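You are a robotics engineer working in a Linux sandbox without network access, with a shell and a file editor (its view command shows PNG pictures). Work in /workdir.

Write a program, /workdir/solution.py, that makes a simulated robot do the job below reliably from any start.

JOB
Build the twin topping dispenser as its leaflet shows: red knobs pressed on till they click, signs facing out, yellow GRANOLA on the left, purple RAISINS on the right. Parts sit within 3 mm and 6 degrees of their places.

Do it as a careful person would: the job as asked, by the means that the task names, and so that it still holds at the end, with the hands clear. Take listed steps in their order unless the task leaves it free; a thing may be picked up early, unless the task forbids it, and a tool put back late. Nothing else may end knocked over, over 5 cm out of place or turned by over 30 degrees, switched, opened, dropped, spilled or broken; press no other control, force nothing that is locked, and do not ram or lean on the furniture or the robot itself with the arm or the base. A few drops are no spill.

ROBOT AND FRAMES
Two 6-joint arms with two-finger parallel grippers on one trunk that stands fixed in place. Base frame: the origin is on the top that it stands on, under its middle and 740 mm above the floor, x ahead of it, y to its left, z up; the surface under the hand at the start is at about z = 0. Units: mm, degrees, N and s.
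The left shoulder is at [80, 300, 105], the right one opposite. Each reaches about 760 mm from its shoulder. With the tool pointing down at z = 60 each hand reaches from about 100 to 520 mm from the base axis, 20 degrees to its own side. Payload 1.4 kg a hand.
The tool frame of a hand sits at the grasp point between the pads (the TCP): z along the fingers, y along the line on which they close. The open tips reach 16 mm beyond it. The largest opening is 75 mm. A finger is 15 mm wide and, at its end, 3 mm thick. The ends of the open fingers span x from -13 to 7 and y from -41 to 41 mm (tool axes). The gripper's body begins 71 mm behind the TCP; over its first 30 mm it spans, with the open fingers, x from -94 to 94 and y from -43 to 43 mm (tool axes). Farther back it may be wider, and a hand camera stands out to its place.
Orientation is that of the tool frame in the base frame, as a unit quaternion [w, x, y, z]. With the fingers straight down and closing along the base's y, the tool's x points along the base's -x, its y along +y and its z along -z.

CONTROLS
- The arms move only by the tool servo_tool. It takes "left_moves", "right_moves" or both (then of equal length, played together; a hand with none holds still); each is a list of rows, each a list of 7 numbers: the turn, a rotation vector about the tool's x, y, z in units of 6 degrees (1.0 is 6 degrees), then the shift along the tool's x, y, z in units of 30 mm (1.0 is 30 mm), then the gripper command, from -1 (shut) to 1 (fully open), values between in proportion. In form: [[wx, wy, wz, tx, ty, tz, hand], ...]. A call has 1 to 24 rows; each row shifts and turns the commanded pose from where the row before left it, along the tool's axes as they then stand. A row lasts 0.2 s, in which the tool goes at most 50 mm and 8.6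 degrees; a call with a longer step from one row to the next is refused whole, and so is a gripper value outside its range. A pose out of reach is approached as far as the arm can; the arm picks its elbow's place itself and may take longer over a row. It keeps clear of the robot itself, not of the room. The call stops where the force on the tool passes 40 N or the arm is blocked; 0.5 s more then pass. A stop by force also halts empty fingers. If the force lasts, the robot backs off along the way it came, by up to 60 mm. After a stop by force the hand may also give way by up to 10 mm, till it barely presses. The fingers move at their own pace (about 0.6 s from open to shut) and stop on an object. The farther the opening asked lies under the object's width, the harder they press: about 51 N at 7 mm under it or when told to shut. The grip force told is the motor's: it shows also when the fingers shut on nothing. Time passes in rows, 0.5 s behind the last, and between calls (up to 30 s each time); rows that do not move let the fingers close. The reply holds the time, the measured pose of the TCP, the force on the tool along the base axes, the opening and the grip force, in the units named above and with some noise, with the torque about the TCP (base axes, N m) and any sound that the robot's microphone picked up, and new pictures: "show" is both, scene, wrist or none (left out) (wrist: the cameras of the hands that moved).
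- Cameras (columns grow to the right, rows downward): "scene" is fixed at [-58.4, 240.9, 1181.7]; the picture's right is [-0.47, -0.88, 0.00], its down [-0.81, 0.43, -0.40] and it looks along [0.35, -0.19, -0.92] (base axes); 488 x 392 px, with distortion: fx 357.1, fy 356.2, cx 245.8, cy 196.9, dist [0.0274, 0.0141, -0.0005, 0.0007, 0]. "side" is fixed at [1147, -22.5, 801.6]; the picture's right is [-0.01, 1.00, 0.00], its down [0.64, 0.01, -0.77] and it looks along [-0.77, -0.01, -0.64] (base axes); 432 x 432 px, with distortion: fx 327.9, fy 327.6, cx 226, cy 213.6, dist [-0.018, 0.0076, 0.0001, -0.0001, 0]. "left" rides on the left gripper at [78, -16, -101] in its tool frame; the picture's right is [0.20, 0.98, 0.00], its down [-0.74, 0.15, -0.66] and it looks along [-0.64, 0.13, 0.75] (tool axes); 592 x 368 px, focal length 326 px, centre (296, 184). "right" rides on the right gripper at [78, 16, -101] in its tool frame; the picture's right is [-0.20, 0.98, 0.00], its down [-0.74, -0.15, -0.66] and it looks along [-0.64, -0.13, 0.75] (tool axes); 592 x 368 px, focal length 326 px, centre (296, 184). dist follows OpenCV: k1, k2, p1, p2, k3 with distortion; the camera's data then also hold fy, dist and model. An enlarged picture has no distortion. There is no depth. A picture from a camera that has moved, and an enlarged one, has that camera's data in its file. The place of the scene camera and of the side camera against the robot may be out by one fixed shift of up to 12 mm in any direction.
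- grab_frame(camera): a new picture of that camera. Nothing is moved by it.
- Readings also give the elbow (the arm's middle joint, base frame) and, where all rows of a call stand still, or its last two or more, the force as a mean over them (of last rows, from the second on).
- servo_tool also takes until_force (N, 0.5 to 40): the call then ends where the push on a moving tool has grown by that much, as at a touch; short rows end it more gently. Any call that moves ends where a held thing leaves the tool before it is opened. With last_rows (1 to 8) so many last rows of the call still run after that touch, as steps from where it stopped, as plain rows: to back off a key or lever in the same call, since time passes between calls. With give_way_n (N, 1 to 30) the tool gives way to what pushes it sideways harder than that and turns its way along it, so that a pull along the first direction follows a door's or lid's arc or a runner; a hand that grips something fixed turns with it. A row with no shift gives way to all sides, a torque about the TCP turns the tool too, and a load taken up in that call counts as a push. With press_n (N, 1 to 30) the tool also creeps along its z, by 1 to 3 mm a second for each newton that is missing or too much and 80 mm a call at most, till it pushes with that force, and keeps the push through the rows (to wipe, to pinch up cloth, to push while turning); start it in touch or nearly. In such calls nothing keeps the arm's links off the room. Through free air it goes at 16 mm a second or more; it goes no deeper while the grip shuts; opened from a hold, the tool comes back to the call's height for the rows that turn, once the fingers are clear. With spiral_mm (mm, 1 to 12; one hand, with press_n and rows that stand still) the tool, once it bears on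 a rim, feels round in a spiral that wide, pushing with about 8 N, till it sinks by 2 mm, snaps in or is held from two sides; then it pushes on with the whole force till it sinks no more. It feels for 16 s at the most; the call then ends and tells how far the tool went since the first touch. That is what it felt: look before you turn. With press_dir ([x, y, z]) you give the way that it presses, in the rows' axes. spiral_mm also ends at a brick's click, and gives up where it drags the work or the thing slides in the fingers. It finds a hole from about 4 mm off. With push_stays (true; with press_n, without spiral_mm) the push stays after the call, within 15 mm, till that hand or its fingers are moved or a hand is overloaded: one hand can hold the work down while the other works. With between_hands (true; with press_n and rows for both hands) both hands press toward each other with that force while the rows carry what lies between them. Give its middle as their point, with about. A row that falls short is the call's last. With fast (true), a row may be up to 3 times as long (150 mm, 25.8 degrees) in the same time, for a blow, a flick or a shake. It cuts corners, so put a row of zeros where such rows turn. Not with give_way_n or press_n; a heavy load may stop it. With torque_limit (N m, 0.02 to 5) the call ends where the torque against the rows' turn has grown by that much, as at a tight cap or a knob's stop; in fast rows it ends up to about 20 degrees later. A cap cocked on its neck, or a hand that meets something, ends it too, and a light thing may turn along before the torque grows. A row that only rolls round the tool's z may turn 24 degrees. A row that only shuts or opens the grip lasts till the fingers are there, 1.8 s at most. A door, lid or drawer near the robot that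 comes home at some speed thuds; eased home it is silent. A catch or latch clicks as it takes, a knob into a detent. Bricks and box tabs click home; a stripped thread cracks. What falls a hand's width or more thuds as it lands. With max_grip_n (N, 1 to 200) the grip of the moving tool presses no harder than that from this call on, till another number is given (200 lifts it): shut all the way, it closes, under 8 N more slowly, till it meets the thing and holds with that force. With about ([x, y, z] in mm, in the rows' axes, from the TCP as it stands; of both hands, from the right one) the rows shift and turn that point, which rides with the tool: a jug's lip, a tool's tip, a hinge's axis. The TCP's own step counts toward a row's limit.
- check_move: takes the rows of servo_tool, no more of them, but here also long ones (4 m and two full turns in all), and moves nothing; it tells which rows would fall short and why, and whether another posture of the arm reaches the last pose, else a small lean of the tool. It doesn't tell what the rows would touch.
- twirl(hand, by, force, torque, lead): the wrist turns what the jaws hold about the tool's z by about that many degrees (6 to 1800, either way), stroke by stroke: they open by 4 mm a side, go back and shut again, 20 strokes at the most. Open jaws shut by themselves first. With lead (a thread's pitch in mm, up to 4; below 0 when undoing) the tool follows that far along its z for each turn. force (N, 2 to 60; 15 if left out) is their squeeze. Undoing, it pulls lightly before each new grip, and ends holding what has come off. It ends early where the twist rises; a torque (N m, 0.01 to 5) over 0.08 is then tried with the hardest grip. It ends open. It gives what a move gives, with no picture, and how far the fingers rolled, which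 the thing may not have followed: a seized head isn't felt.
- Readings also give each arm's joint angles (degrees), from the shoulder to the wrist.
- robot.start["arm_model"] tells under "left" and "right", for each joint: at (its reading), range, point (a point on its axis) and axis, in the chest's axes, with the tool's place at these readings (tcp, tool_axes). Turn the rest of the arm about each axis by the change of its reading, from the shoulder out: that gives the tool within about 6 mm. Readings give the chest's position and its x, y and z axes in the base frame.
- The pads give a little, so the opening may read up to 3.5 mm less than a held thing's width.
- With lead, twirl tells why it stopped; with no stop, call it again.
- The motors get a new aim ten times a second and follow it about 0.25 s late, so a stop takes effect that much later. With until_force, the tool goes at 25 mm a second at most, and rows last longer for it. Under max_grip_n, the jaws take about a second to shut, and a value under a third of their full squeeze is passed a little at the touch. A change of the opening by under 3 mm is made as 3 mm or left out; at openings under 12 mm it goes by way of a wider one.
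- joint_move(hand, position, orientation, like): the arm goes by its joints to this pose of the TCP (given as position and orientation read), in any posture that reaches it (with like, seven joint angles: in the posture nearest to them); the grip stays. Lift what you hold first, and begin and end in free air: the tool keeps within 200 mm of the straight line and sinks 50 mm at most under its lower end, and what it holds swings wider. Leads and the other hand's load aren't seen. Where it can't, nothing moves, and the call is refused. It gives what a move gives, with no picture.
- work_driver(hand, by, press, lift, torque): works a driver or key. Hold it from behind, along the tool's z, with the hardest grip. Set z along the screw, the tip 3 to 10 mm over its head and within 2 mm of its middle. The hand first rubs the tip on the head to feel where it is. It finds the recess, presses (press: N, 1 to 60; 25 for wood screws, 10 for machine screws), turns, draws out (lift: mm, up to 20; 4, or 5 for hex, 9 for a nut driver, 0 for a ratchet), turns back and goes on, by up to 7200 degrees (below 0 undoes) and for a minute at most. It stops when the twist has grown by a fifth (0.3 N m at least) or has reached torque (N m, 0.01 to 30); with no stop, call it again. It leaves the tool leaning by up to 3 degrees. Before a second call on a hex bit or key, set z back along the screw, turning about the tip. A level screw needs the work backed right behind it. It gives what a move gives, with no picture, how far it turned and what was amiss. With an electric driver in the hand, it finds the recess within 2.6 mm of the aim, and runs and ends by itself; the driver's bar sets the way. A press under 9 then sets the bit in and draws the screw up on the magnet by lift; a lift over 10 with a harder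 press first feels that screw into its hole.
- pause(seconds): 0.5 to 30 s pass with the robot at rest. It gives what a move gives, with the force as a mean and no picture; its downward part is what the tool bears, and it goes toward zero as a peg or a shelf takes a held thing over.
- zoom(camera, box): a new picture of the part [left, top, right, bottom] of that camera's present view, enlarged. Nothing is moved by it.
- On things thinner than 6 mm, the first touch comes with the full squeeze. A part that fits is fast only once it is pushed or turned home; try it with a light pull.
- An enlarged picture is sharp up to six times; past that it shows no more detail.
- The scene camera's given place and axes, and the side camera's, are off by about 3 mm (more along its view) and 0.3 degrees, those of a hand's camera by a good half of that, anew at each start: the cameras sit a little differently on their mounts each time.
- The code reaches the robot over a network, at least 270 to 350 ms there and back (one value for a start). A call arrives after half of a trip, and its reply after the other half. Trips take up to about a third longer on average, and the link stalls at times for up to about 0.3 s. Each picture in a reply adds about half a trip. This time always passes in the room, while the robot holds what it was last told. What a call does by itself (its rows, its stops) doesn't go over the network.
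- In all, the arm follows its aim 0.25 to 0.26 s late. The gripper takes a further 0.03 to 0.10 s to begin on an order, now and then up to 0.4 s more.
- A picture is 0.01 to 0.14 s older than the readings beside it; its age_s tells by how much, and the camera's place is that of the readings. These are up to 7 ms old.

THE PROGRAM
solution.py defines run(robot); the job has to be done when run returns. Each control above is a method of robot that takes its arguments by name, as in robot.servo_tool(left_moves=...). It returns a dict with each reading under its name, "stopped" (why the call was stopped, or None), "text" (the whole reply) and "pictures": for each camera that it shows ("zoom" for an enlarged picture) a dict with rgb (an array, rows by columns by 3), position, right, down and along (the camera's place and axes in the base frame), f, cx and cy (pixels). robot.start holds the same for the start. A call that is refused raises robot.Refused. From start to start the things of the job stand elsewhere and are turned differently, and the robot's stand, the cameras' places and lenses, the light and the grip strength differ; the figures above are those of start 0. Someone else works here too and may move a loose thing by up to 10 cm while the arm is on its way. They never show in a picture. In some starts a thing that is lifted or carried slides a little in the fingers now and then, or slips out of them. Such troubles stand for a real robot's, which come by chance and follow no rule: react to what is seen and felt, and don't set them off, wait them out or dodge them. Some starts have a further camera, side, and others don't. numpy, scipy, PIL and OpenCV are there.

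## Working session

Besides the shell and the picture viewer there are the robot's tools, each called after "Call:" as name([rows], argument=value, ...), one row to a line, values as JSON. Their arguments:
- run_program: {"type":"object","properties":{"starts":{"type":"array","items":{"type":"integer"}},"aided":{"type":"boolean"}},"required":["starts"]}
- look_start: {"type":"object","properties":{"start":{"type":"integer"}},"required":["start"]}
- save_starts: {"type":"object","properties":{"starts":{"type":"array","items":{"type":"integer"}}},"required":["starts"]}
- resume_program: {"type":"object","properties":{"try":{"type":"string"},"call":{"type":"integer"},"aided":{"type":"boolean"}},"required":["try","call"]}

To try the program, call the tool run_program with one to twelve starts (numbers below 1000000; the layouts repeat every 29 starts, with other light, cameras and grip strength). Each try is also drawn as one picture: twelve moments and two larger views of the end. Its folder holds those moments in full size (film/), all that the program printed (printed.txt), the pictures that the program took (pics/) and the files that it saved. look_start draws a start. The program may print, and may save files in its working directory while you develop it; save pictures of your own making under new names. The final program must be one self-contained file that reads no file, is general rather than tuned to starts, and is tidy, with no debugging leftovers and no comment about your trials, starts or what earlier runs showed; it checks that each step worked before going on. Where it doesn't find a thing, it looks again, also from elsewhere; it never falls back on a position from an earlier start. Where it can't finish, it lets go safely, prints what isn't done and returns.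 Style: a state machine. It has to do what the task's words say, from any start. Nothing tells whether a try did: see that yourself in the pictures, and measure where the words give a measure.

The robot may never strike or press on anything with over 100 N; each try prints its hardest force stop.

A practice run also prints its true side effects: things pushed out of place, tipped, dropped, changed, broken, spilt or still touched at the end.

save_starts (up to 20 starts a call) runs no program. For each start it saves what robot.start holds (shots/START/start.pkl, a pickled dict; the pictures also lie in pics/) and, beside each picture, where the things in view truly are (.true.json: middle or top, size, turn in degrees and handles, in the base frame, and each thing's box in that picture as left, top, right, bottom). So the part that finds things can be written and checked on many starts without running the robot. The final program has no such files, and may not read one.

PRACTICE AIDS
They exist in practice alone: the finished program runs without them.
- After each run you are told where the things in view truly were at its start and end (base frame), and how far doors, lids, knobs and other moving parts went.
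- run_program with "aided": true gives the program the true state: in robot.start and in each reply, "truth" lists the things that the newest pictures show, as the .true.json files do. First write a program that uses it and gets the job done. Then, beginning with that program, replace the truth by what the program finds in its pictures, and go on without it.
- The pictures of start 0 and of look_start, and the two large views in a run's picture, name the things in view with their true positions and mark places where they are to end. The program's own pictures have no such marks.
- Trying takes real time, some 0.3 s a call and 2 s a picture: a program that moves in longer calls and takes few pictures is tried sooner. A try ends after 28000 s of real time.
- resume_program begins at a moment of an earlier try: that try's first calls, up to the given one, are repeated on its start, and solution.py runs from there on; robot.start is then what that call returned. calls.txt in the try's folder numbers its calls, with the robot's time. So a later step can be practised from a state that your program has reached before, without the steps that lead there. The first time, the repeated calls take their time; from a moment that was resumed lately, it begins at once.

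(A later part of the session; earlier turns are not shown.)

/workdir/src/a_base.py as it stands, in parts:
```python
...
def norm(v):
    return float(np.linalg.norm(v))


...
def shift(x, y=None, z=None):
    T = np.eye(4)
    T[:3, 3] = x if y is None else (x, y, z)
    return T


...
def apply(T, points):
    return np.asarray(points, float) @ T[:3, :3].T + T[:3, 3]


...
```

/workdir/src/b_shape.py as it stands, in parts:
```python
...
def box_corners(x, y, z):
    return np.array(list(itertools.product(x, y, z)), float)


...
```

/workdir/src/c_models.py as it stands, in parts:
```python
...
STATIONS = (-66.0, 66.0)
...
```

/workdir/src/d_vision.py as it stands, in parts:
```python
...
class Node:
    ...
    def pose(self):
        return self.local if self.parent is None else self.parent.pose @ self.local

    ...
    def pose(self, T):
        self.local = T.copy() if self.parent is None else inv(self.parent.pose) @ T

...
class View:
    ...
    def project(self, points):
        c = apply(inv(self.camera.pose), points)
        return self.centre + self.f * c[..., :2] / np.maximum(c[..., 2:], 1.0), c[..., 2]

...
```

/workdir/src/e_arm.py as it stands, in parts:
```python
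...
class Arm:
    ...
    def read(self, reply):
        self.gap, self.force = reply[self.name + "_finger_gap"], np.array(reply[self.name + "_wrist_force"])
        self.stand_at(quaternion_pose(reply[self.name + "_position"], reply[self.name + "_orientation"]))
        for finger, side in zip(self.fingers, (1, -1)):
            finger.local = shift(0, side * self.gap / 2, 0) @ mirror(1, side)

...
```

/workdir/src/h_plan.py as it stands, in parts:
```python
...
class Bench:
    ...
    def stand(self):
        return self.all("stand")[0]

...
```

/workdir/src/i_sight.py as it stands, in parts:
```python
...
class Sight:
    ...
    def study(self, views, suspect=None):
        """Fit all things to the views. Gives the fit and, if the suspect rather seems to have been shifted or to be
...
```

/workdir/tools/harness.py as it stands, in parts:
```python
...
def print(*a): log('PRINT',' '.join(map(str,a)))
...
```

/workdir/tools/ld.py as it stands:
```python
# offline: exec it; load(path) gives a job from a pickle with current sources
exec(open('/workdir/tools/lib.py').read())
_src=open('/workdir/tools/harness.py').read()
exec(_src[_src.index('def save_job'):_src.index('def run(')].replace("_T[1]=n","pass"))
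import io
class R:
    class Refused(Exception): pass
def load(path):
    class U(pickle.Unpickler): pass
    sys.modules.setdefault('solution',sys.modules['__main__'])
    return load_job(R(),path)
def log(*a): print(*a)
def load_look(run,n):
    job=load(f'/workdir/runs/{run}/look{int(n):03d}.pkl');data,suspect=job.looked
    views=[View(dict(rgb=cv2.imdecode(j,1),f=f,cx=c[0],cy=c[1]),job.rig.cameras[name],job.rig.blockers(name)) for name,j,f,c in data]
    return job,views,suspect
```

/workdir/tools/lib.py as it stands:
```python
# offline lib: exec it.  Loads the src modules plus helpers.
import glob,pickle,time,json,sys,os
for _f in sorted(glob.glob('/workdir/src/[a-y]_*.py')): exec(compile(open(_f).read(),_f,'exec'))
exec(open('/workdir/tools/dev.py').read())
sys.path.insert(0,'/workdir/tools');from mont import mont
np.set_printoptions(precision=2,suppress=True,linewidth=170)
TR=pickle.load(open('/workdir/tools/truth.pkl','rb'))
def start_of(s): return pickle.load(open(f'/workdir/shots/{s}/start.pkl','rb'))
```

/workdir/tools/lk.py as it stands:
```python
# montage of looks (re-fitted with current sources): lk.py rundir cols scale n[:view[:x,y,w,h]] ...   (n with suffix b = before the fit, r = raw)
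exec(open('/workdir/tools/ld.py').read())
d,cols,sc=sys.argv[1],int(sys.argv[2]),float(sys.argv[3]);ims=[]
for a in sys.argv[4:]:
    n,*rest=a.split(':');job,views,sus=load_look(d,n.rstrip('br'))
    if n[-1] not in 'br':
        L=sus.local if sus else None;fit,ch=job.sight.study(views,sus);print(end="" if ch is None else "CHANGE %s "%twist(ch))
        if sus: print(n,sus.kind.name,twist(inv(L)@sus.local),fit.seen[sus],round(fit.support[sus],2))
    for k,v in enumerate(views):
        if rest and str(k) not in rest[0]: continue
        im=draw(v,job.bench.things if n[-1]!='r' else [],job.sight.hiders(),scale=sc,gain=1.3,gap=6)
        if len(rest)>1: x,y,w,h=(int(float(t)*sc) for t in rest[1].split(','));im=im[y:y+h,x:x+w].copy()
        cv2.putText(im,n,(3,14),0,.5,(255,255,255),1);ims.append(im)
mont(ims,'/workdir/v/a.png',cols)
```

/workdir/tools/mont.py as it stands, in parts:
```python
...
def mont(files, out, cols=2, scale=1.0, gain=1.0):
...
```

View /workdir/v/a.png

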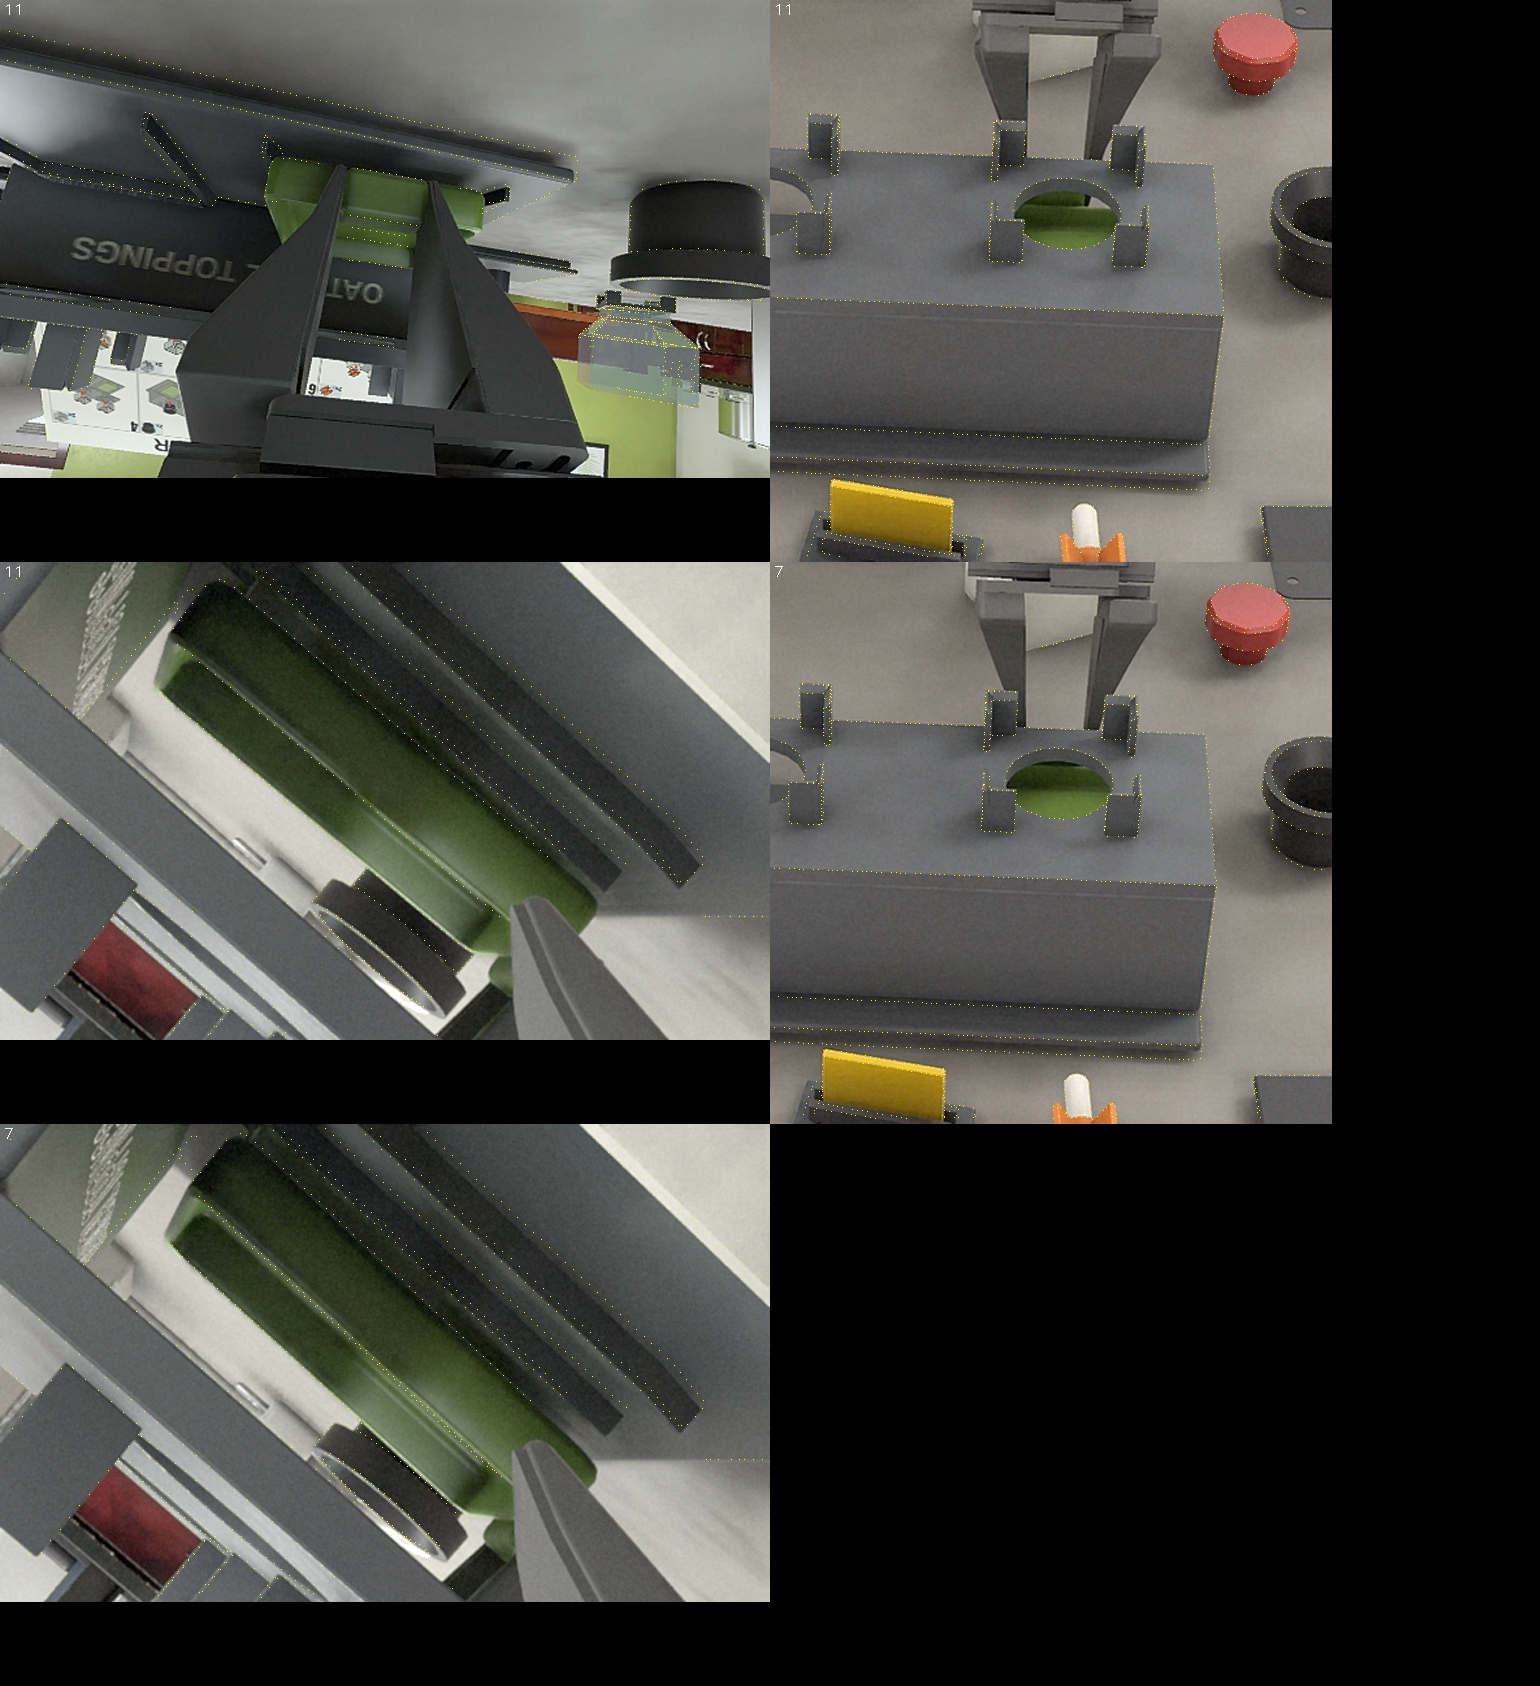

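```bash
cd /workdir && grep -v '   mv' runs/018_start5/log.txt | cut -c1-150 | grep -n "shove\|PRINT" | head -12; ls runs/006_start0/*.png | head -50; grep -A8 "== shove" runs/018_start5/log.txt | head -30 | cut -c1-150
```

```text
4: 107.2 c38 PRINT leaflet [110.  47. 120.]
5: 107.2 c38 PRINT stand [705. 382.]
6: 107.2 c38 PRINT pan [21. 17.]
7: 107.2 c38 PRINT pan [38. 34.]
8: 107.2 c38 PRINT wheel [92. 80.]
9: 107.2 c38 PRINT wheel [84. 75.]
10: 107.2 c38 PRINT housing [98. 90.]
11: 107.2 c38 PRINT housing [102.  84.]
12: 107.2 c38 PRINT hopper [315. 278. 269. 281.]
13: 107.2 c38 PRINT hopper [205. 169. 159. 163.]
138: 374.6 c286 PRINT insert: the pan doesn't go in
163: 458.8 c342 PRINT pan 0: [  0.2  -0.1   0.   -0.2 -22.8   0.4]
runs/006_start0/chute0.png
runs/006_start0/chute1.png
runs/006_start0/chute2.png
runs/006_start0/cover0.png
runs/006_start0/cover1.png
runs/006_start0/cover2.png
runs/006_start0/cover3.png
runs/006_start0/film.png
runs/006_start0/grip1.png
runs/006_start0/grip2.png
runs/006_start0/grip3.png
runs/006_start0/grip4.png
runs/006_start0/grip5.png
runs/006_start0/grips1.png
runs/006_start0/grips2.png
runs/006_start0/grips3.png
runs/006_start0/grips4.png
runs/006_start0/grips5.png
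runs/006_start0/gript1.png
runs/006_start0/gript2.png
runs/006_start0/gript3.png
runs/006_start0/gript4.png
runs/006_start0/gript5.png
runs/006_start0/gripw1.png
runs/006_start0/gripw2.png
runs/006_start0/gripw3.png
runs/006_start0/gripw4.png
runs/006_start0/gripw5.png
runs/006_start0/hop0.png
runs/006_start0/hop1.png
runs/006_start0/hop2.png
runs/006_start0/hop3.png
runs/006_start0/hopL0.png
runs/006_start0/hopL1.png
runs/006_start0/hopL2.png
runs/006_start0/hous0.png
runs/006_start0/hous1.png
runs/006_start0/hous2.png
runs/006_start0/knob0.png
runs/006_start0/knob1.png
runs/006_start0/knob2.png
runs/006_start0/pan0.png
runs/006_start0/pan1.png
runs/006_start0/pan2.png
runs/006_start0/sign0.png
runs/006_start0/sign1.png
runs/006_start0/sign2.png
runs/006_start0/sign3.png
runs/006_start0/stand0.png
runs/006_start0/stand1.png
 458.8 c343 == shove pan right st 0  cost 0.0 w 0 [  0.0 -28.8  20.0] [0.0 0.0 0.0] cpu 54
 470.3 c345    mv l n26 lag [ 0.0  0.6  0.2 -0.0 -0.4 -1.8] F [0.0 1.1 4.4] gap 36.3
 474.4 c346    mv r n16 lag [ 0.0  0.2  0.2 -0.6  2.3  0.5] F [ 0.7 -1.1  0.2] gap 14.0
 474.4 c347   CHANGE [-0.7 -2.1  1.4  0.2  0.2  0.7]
 474.4 c347   look54 ri 0.1s d [ 0.0 -0.0  0.0  0.1 -0.0 -0.0] *64/0.48 sta 217/0.57
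 474.4 c349   look55 ri+sc+si 0.3s d [-0.0  0.0  0.2 -0.1 -0.0 -0.1] *308/0.48 sta 1380/0.52 kno 35/0.32
 478.4 c350    mv r n6 lag [ 0.1 -0.2 -0.4  0.9  2.3  1.1] F [-0.4  1.3  2.1] gap 14.0
 479.5 c351    mv r n1 lag [ 0.2 -0.2  0.1 -0.5  1.6  0.6] F [-0.7 -0.4  0.1] gap 14.0
 480.5 c352    mv r n1 lag [ 0.0  0.2  0.3 -0.8 -0.1  0.7] F [ 0.6 -1.1 -0.3] gap 14.0
--
 492.9 c368 == shove pan left st 0  cost 0.0 w 0 [ 0.0 -9.9 20.0] [0.0 0.0 0.0] cpu 56
 504.2 c370    mv r n27 lag [ 0.2  1.0  0.5 -6.2  1.2 -2.4] F [-1.0  0.3 -4.9] gap 14.0
 509.9 c371    mv l n24 lag [0.5 0.5 0.2 0.6 0.0 1.6] F [-0.8  2.6 -0.6] gap 14.0
 509.9 c372   look59 le 0.2s d [ 0.0 -0.0 -0.0  0.0 -0.0  0.0] *90/0.56 sta 433/0.59
 512.6 c373    mv l n6 lag [ 0.1  0.6  0.1 -1.1 -1.0 -0.6] F [ 1.0 -2.5  1.3] gap 14.0
 513.7 c374    mv l n1 lag [ 0.3  0.1 -0.1 -0.1 -0.4 -0.7] F [-0.3  0.5  0.0] gap 14.0
 513.7 c375   CHANGE [-0.2  0.5  0.4 -0.7 -2.3  1.1]
 513.7 c375   look60 le 0.2s d [ 0.0 -0.0  0.0 -0.0 -0.0  0.0] *72/0.52 sta 229/0.48
 513.7 c377   look61 le+sc+si 0.3s d [-0.0  0.0 -0.0 -0.0 -0.0  0.0] *151/0.54 sta 1333/0.51
--
 525.5 c391 == shove pan left st 0  cost 0.0 w 0 [ 0.0 -9.3 20.0] [0.0 0.0 0.0] cpu 57
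 525.5 c392   CHANGE [ 0.0  0.1  0.6 -0.5 -2.8  1.1]
 525.5 c392   look64 le 0.2s d [ 0.0 -0.0 -0.0 -0.0  0.0 -0.0] *77/0.52 sta 228/0.49
 525.5 c394   look65 le+sc+si 0.3s d [ 0.0  0.0  0.0 -0.0 -0.0  0.0] *141/0.50 sta 1313/0.51
 532.8 c395    mv l n1 lag [-0.3  0.8 -0.3 -4.6 -1.6  1.3] F [-0.2 -0.5  0.0] gap 14.0
 533.9 c396    mv l n1 lag [-0.3  0.6 -0.3 -3.8 -1.1  1.3] F [ 0.6  0.6 -1.2] gap 14.0
 534.9 c397    mv l n1 lag [-0.3  0.2 -0.4 -2.5 -1.4  1.0] F [-0.6 -0.9  0.9] gap 14.0
 534.9 c398   CHANGE [ 0.0  0.2  0.5 -0.6 -2.8  1.1]
 534.9 c398   look66 le 0.2s d [-0.0 -0.0  0.0 -0.0  0.0  0.0] *80/0.48 sta 231/0.51
--
```

```bash
cd /workdir && python tools/lk.py 018_start5 2 1.6 13r:1 13:1 14:1 15:1 >/dev/null; cp v/a.png v/b.png; python tools/lk.py 018_start0 2 1.5 5r:1 5:1 4r 4
```

```text
5 pan [ 0.02 -0.39  0.38 -0.41  0.29 -0.15] 176 0.53
4 pan [-0.13  0.16 -0.   -0.07 -0.03 -0.06] 46 0.58
```

View /workdir/v/b.png

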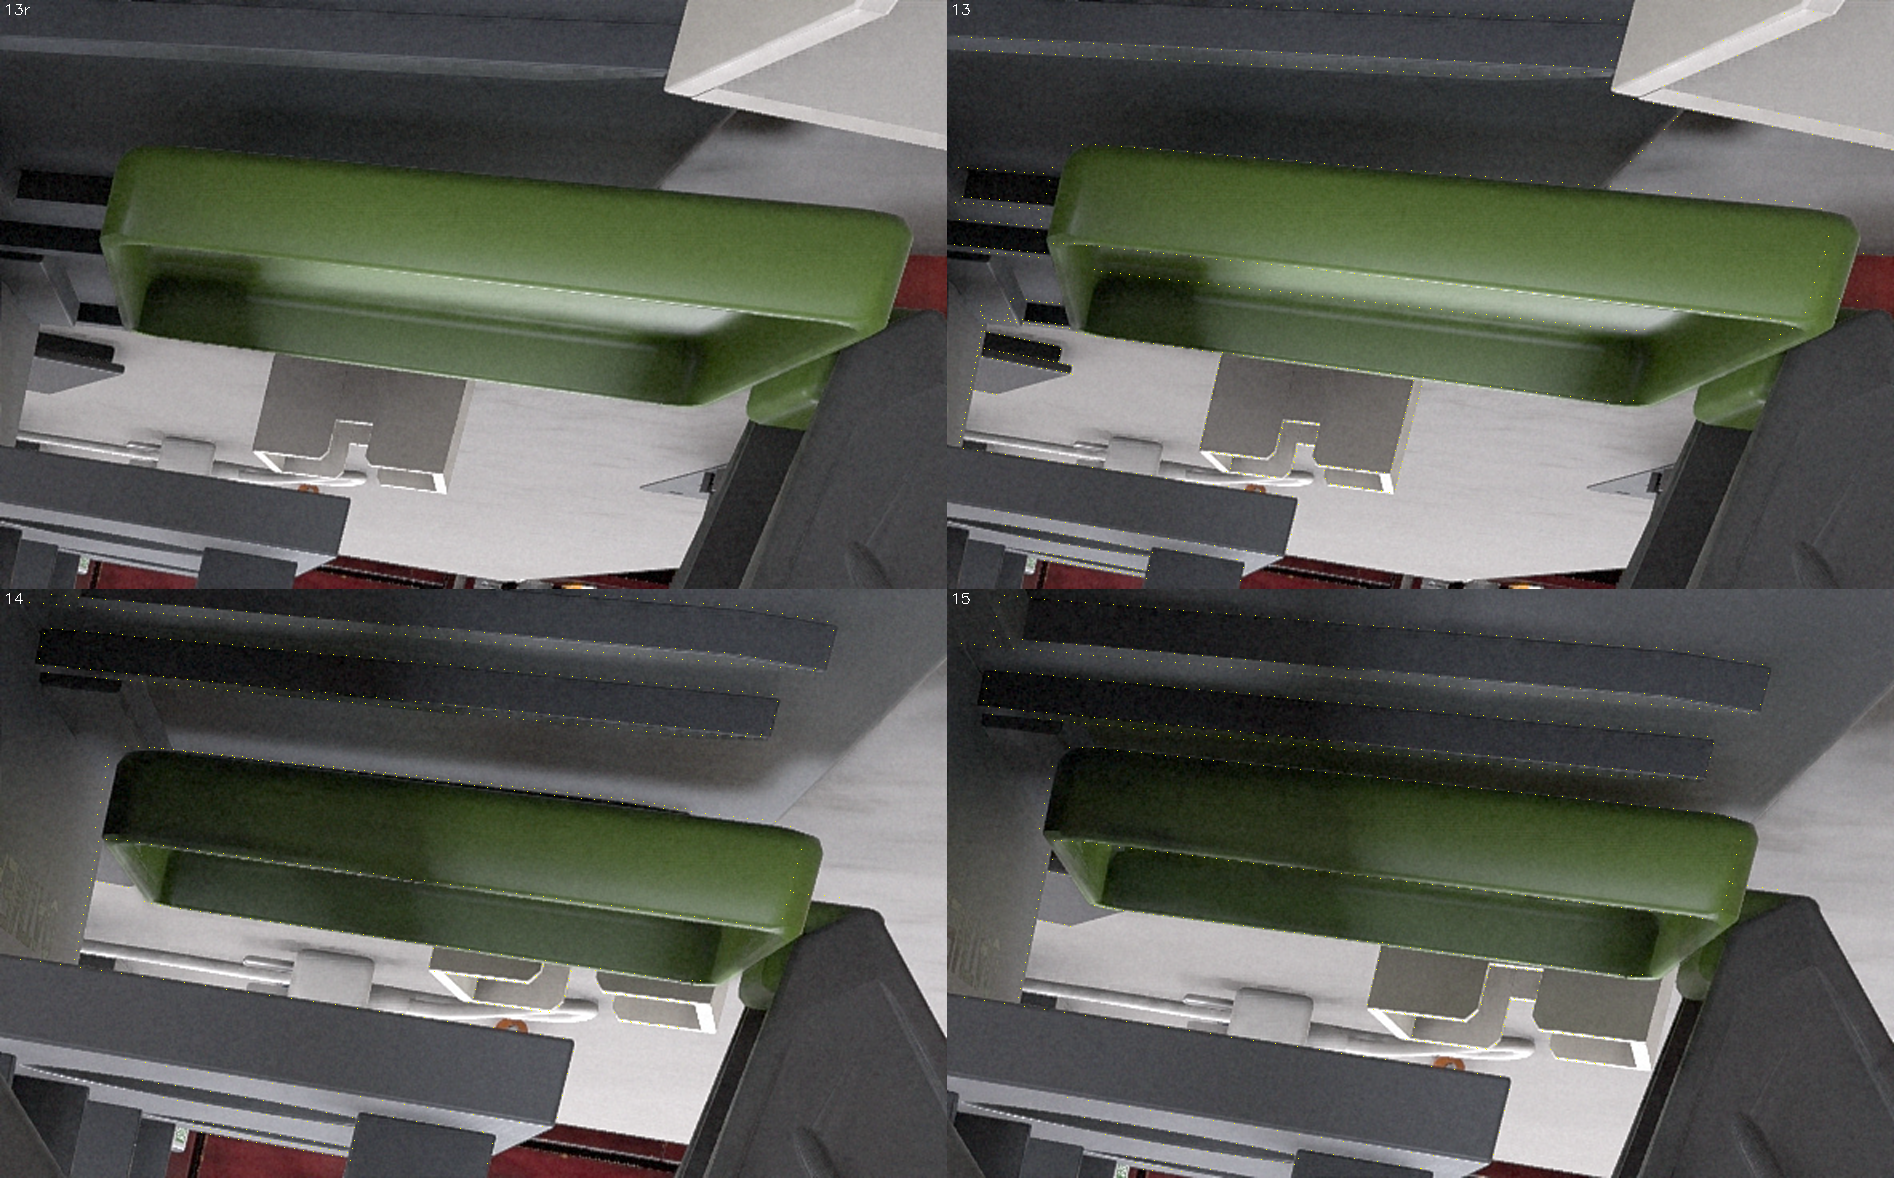

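```bash
cd /workdir && cat > /tmp/t.py <<'EOF'
exec(open('/workdir/tools/ld.py').read())
ims=[]
for n,box in ((14,(0,0,150,130)),(13,(0,90,150,130)),(15,(0,0,150,130))):
    job,views,sus=load_look('018_start5',n);fit,ch=job.sight.study(views,sus)
    v=views[1];sc=4
    im=(255*np.clip(v.rgb[...,::-1]/150.,0,1)**(1/1.2)).astype(np.uint8)
    im=cv2.resize(im,None,fx=sc,fy=sc,interpolation=cv2.INTER_CUBIC)
    S=job.bench.stand.pose@shift(STATIONS[0],0,0)
    for y,c in ((36,(0,0,255)),(41.5,(0,255,0))):
      for z in (9,15):
        for u,w in (v.project(apply(S,[(x,y,z) for x in np.arange(-40,41,5)]))[0]+.5)*sc: cv2.circle(im,(int(u),int(w)),1,c,-1)
    x,y,w,h=(t*sc for t in box);ims.append(im[y:y+h,x:x+w])
mont(ims,'/workdir/v/a.png',3)
EOF
python /tmp/t.py; python - <<'EOF'
import json
d=json.load(open('/workdir/shots/0/pics/'+[f for f in __import__('os').listdir('/workdir/shots/0/pics') if 'scene.true' in f][0]))
print(json.dumps(d)[:2500])
EOF
```

```text
{"time_s": 0.0, "things": [{"name": "dispenser stand", "centre": [334.0, 2.0, 54.0], "size": [260.0, 156.0, 108.0], "yaw": -93.0, "tilt": 0, "foot_top_z": [0.0, 108.0], "box": [214, 176, 300, 248]}, {"name": "catch pan", "centre": [353.0, 309.0, 11.0], "size": [80.0, 125.0, 22.0], "yaw": -80.0, "tilt": 0, "foot_top_z": [0.0, 22.0], "box": [164, 250, 179, 260]}, {"name": "black chute", "centre": [279.0, 196.0, 19.0], "size": [57.0, 57.0, 38.0], "yaw": -69.0, "tilt": 0, "foot_top_z": [0.0, 38.0], "box": [205, 242, 222, 259]}, {"name": "wheel housing", "centre": [104.0, 75.0, 20.0], "size": [58.0, 58.0, 40.0], "yaw": 23.0, "tilt": 0, "foot_top_z": [0.0, 40.0], "box": [259, 267, 284, 294]}, {"name": "paddle wheel", "centre": [492.0, 72.0, 21.0], "size": [46.0, 41.0, 84.0], "yaw": -90.0, "tilt": 90, "foot_top_z": [0.0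, 41.0], "box": [209, 174, 226, 194]}, {"name": "clear hopper", "centre": [575.0, 398.0, 53.0], "size": [96.0, 104.0, 106.0], "yaw": -156.0, "tilt": 0, "foot_top_z": [0.0, 106.0], "box": [97, 178, 134, 219]}, {"name": "granola sign", "centre": [458.0, -7.0, 22.0], "size": [50.0, 4.0, 36.0], "yaw": -102.0, "tilt": 0, "foot_top_z": [4.0, 40.0], "box": [235, 178, 249, 186]}, {"name": "hopper cover", "centre": [485.0, 195.0, 16.0], "size": [96.0, 96.0, 31.0], "yaw": -90.0, "tilt": 0, "foot_top_z": [0.0, 31.0], "box": [173, 186, 206, 219]}, {"name": "catch pan", "centre": [406.0, -384.0, 11.0], "size": [80.0, 125.0, 22.0], "yaw": -153.0, "tilt": 0, "foot_top_z": [0.0, 22.0], "box": [322, 137, 354, 167]}, {"name": "black chute", "centre": [239.0, -218.0, 19.0], "size": [57.0, 57.0, 38.0], "yaw": 164.0, "tilt": 0, "foot_top_z": [0.0, 38.0], "box": [317, 197, 334, 214]}, {"name": "wheel housing", "centre": [323.0, -189.0, 20.0], "size": [58.0, 58.0, 40.0], "yaw": 87.0, "tilt": 0, "foot_top_z": [0.0, 40.0], "box": [293, 179, 317, 203]}, {"name": "paddle wheel", "centre": [480.0, -104.0, 21.0], "size": [46.0, 41.0, 84.0], "yaw": -87.0, "tilt": 90, "foot_top_z": [0.0, 41.0], "box": [253, 157, 270, 176]}, {"name": "clear hopper", "centre": [620.0, -384.0, 53.0], "size": [96.0, 104.0, 106.0], "yaw": 120.0, "tilt": 0, "foot_top_z": [0.0, 106.0], "box": [293, 87, 314, 118]}, {"name": "raisins sign", "centre": [509.0, -19.0, 22.0], "size": [50.0, 4.0, 36.0], "yaw": -102.0, "tilt": 0, "foot_top_z": [4.0, 40.0], "box": [232, 166, 245, 174]}, {"name": "hopper cover", "centre": [485.0, -215.0, 16.0], "size": [96.0, 96.0, 31.0], "yaw": -90.0, "tilt": 0, "foot_top_z": [
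```

View /workdir/v/a.png

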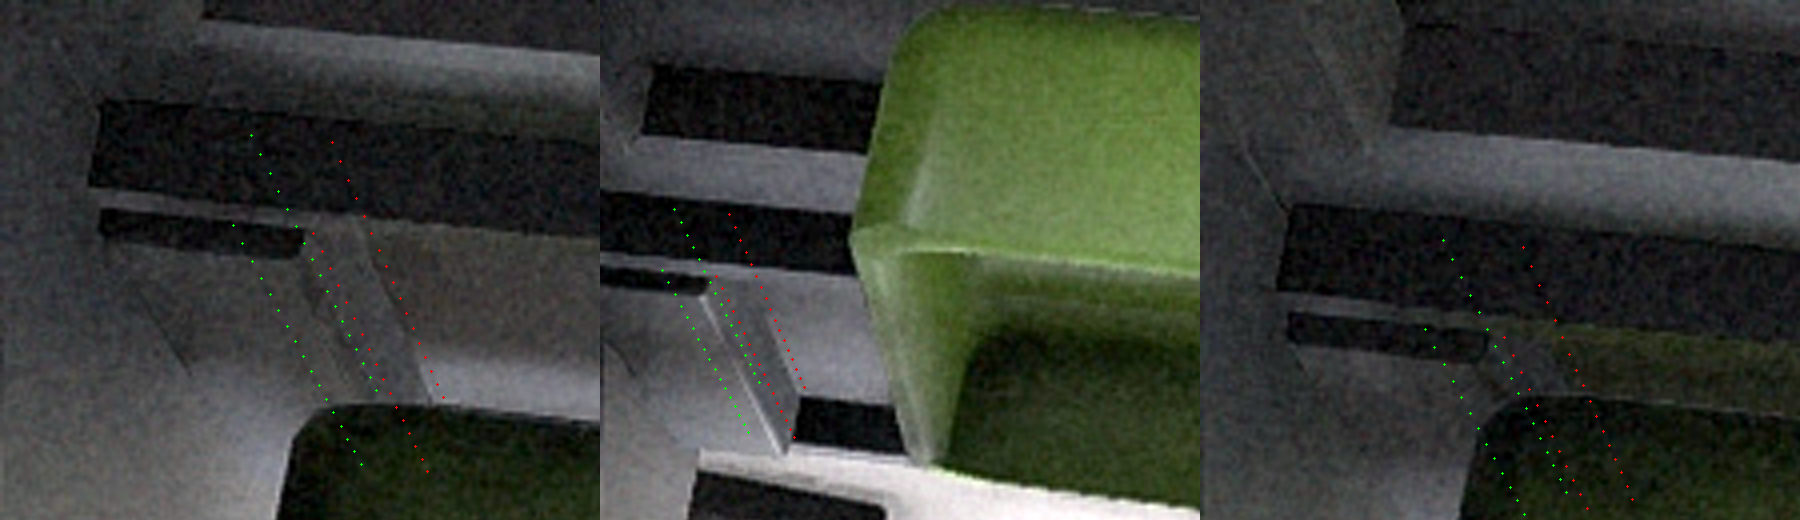

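View /workdir/start0/pics/000_side.png

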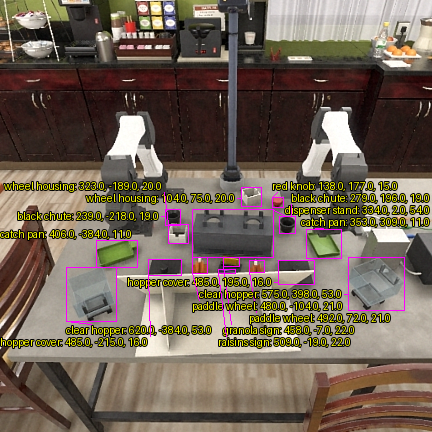

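```bash
cd /workdir && ls runs/018_start3 | grep -v "^look\|^job" | head -20; ls runs/018_start3/film | head -20; cat runs/018_start3/printed.txt | tail -20 | cut -c1-600; grep END runs/018_start3/log.txt
```

```text
calls.txt
chart199.npz
chart29.npz
chart434.npz
film
film.png
log.txt
moves.pkl
pano.pkl
pics
printed.txt
solution.py
00_0s.png
01_60s.png
02_107s.png
03_155s.png
04_213s.png
05_300s.png
06_460s.png
07_634s.png
08_826s.png
09_967s.png
10_1131s.png
11_1287s.png
placed 8 cpu 112 calls 998
1285.4 c998 END pan 0 [-0.2 -0.3 -1.6] 0.4
1285.4 c998 END pan 1 [-0.7 -0.4  1.3] 1.2
1285.4 c998 END wheel 0 [ 0.3  0.4 -0.2] 0.4
1285.4 c998 END wheel 1 [-0.2 -0.8  0.3] 1.2
1285.4 c998 END housing 0 [0.5 0.3 0.2] 0.4
1285.4 c998 END housing 1 [0.7 0.4 0.1] 0.2
1285.4 c998 END chute 0 [ 1.1  1.2 -0.1] 0.3
1285.4 c998 END chute 1 [-0.5  1.3 -0.0] 0.9
```

```bash
cd /workdir && grep "PRINT\|== shove\|== release" runs/018_start3/log.txt | cut -c1-150 | tail -42; rm -rf runs/018_start5/pics runs/018_start5/film; cd runs/018_start5; ls | grep -E '^(look[0-9]{4}|look[1-9][0-9][0-9]|job[0-9]{4,5})\.pkl' | xargs rm -f; du -sh .; cd ..; du -sh *|sort -h | tail -8
```

```text
  92.3 c29 PRINT leaflet [178. 113. 104.]
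  92.3 c29 PRINT stand [358. 154.]
  92.3 c29 PRINT pan [94. 81.]
  92.3 c29 PRINT pan [67. 57.]
  92.3 c29 PRINT wheel [129. 115.]
  92.3 c29 PRINT wheel [118.  94.]
  92.3 c29 PRINT housing [37. 31.]
  92.3 c29 PRINT housing [204. 171.]
  92.3 c29 PRINT hopper [23. 23. 14. 20.]
  92.3 c29 PRINT hopper [174. 148. 152. 153.]
 202.3 c128 == release pan left st 0  cost 1.2 w 27 [  0.0 -92.0  18.0] [0.0 0.0 0.5] cpu 25
 205.7 c136 PRINT pan 0: [ 5.1  0.6  2.6 -1.6  0.6  5. ]
 264.2 c189 PRINT line_up: the pan doesn't come into line
 394.8 c297 == release pan left st 0  cost 0.6 w 27 [  0.0 -92.0  18.0] [0.0 0.0 0.5] cpu 43
 398.4 c305 PRINT pan 0: [ 5.1  0.7  1.8 -1.1  2.4  5.2]
 504.9 c424 PRINT line_up: the pan doesn't come into line
 590.2 c475 == release pan left st 0  cost 0.3 w 27 [  0.0 -92.0  18.0] [0.0 0.0 0.5] cpu 62
 593.9 c480 PRINT pan 0: [ 0.6 -0.1 -0.2  0.4 -0.5 -1.2]
 731.6 c558 == release pan right st 1  cost 9.9 w 27 [120.0 -30.0  40.0] [  0.0 -22.0   2.5] cpu 77
 735.1 c562 PRINT pan 1: [  0.9  -0.4  -1.3  -0.  -21.8  -0.8]
 735.1 c563 == shove pan left st 1  cost 0.2 w 0 [  0.0 -27.8  20.0] [0.0 0.0 0.0] cpu 77
 774.2 c589 PRINT pan 1: [ 1.6  0.4 -0.2 -1.5 -4.   0.9]
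 774.2 c590 == shove pan left st 1  cost 0.1 w 0 [  0.0 -10.0  20.0] [0.0 0.0 0.0] cpu 80
 798.2 c613 PRINT pan 1: [ 0.5 -1.4  0.3 -0.9 -4.8 -1.9]
 798.2 c614 == shove pan left st 1  cost 0.1 w 0 [  0.0 -10.8  20.0] [0.0 0.0 0.0] cpu 81
 818.0 c630 PRINT pan 1: [ 0.6 -0.1  0.8 -0.4  0.5  0.8]
 861.6 c658 == release chute right st 1  cost 1.4 w 57 [ 0.0  0.0 62.0] [ 0.0  0.0 16.0] cpu 84
 865.0 c661 PRINT chute 1: [-0.4 -0.2  0.1 -0.4  0.7 -0.3]
 917.0 c703 == release chute right st 0  cost 2.0 w 57 [ 0.0  0.0 62.0] [ 0.0  0.0 16.0] cpu 87
 919.8 c706 PRINT chute 0: [-0.1 -0.1 -0.1  1.   0.4 -0.5]
 982.1 c760 == release housing left st 1  cost 0.0 w 58 [ 0.0  0.0 32.0] [0.0 0.0 0.0] cpu 92
 985.5 c765 PRINT housing 1: [ 0.1 -0.1  0.1  0.4  0.1 -0.3]
1051.5 c812 == release housing left st 0  cost 0.1 w 58 [ 0.0  0.0 32.0] [0.0 0.0 0.0] cpu 96
1054.9 c816 PRINT housing 0: [ 0.2 -0.  -0.3  0.5  0.1 -0.2]
1105.5 c857 == release wheel left st 1  cost 0.7 w 25 [ 0.0  0.0 44.0] [0.0 0.0 0.0] cpu 99
1108.4 c865 PRINT wheel 1: [  0.4 -11.7  -0.1  -0.6  -0.3  -0.1]
1161.7 c900 == release wheel left st 0  cost 0.5 w 25 [ 0.0  0.0 44.0] [0.0 0.0 3.0] cpu 106
1164.5 c905 PRINT wheel 0: [ 0.3  0.1  0.  -0.2  0.2  0. ]
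1234.7 c958 == release wheel right st 1  cost 2.7 w 44 [ 0.0  0.0 44.0] [0.0 0.0 3.0] cpu 110
1238.1 c966 PRINT wheel 1: [  0.1 -14.2  -0.   -0.7  -0.   -0.1]
1282.2 c993 == release wheel right st 1  cost 2.3 w 44 [ 0.0  0.0 44.0] [0.0 0.0 3.0] cpu 112
1285.4 c998 PRINT wheel 1: [ 0.5 -1.   0.3 -1.  -1.1  0.2]
76M	.
71M	008_start0
72M	013_start4
76M	018_start5
83M	006_start0
162M	018_start6
233M	018_start3
433M	018_start7
520M	018_start0
```

```bash
cd /workdir && grep -h "refused" runs/018_start[67]/log.txt | cut -c1-220; cat > /tmp/t.py <<'EOF'
exec(open('/workdir/tools/ld.py').read())
ims=[]
for run,n,k,box in (('018_start5',14,1,(0,0,150,130)),('018_start5',13,1,(0,90,150,130)),('018_start0',5,1,None),('018_start3',5,1,None)):
    job,views,sus=load_look(run,n);fit,ch=job.sight.study(views,sus)
    v=views[k];sc=4
    im=(255*np.clip(v.rgb[...,::-1]/150.,0,1)**(1/1.2)).astype(np.uint8)
    im=cv2.resize(im,None,fx=sc,fy=sc,interpolation=cv2.INTER_CUBIC)
    for st in (0,1):
      S=job.bench.stand.pose@shift(STATIONS[st],0,0)
      C=box_corners((-40,40),(36,52),(9,17))
      for i,j in itertools.combinations(range(8),2):
        if (C[i]!=C[j]).sum()==1:
          for u,w in (v.project(apply(S,np.linspace(C[i],C[j],int(norm(C[i]-C[j])/3)+1)))[0]+.5)*sc: cv2.circle(im,(int(u),int(w)),1,(0,0,255),-1)
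    if box is None:
        c=v.project(apply(job.bench.stand.pose,(STATIONS[0],40,12)))[0];box=(int(np.clip(c[0]-75,0,440)),int(np.clip(c[1]-65,0,230)),150,130)
    x,y,w,h=(t*sc for t in box);ims.append(im[y:y+h,x:x+w])
mont(ims[:3],'/workdir/v/a.png',3)
EOF
python /tmp/t.py
```

```text
 875.2 c700 PRINT recover: servo_tool was refused: row 1 steps farther than a row can; nothing moved
 875.2 c700 PRINT recover: servo_tool was refused: row 1 steps farther than a row can; nothing moved
 875.2 c700 PRINT recover: servo_tool was refused: row 1 steps farther than a row can; nothing moved
 875.2 c700 PRINT recover: servo_tool was refused: row 1 steps farther than a row can; nothing moved
 875.2 c700 PRINT recover: servo_tool was refused: row 1 steps farther than a row can; nothing moved
 875.2 c700 PRINT recover: servo_tool was refused: row 1 steps farther than a row can; nothing moved
1195.7 c1016 PRINT carry: servo_tool was refused: row 8 steps farther than a row can; nothing moved
```

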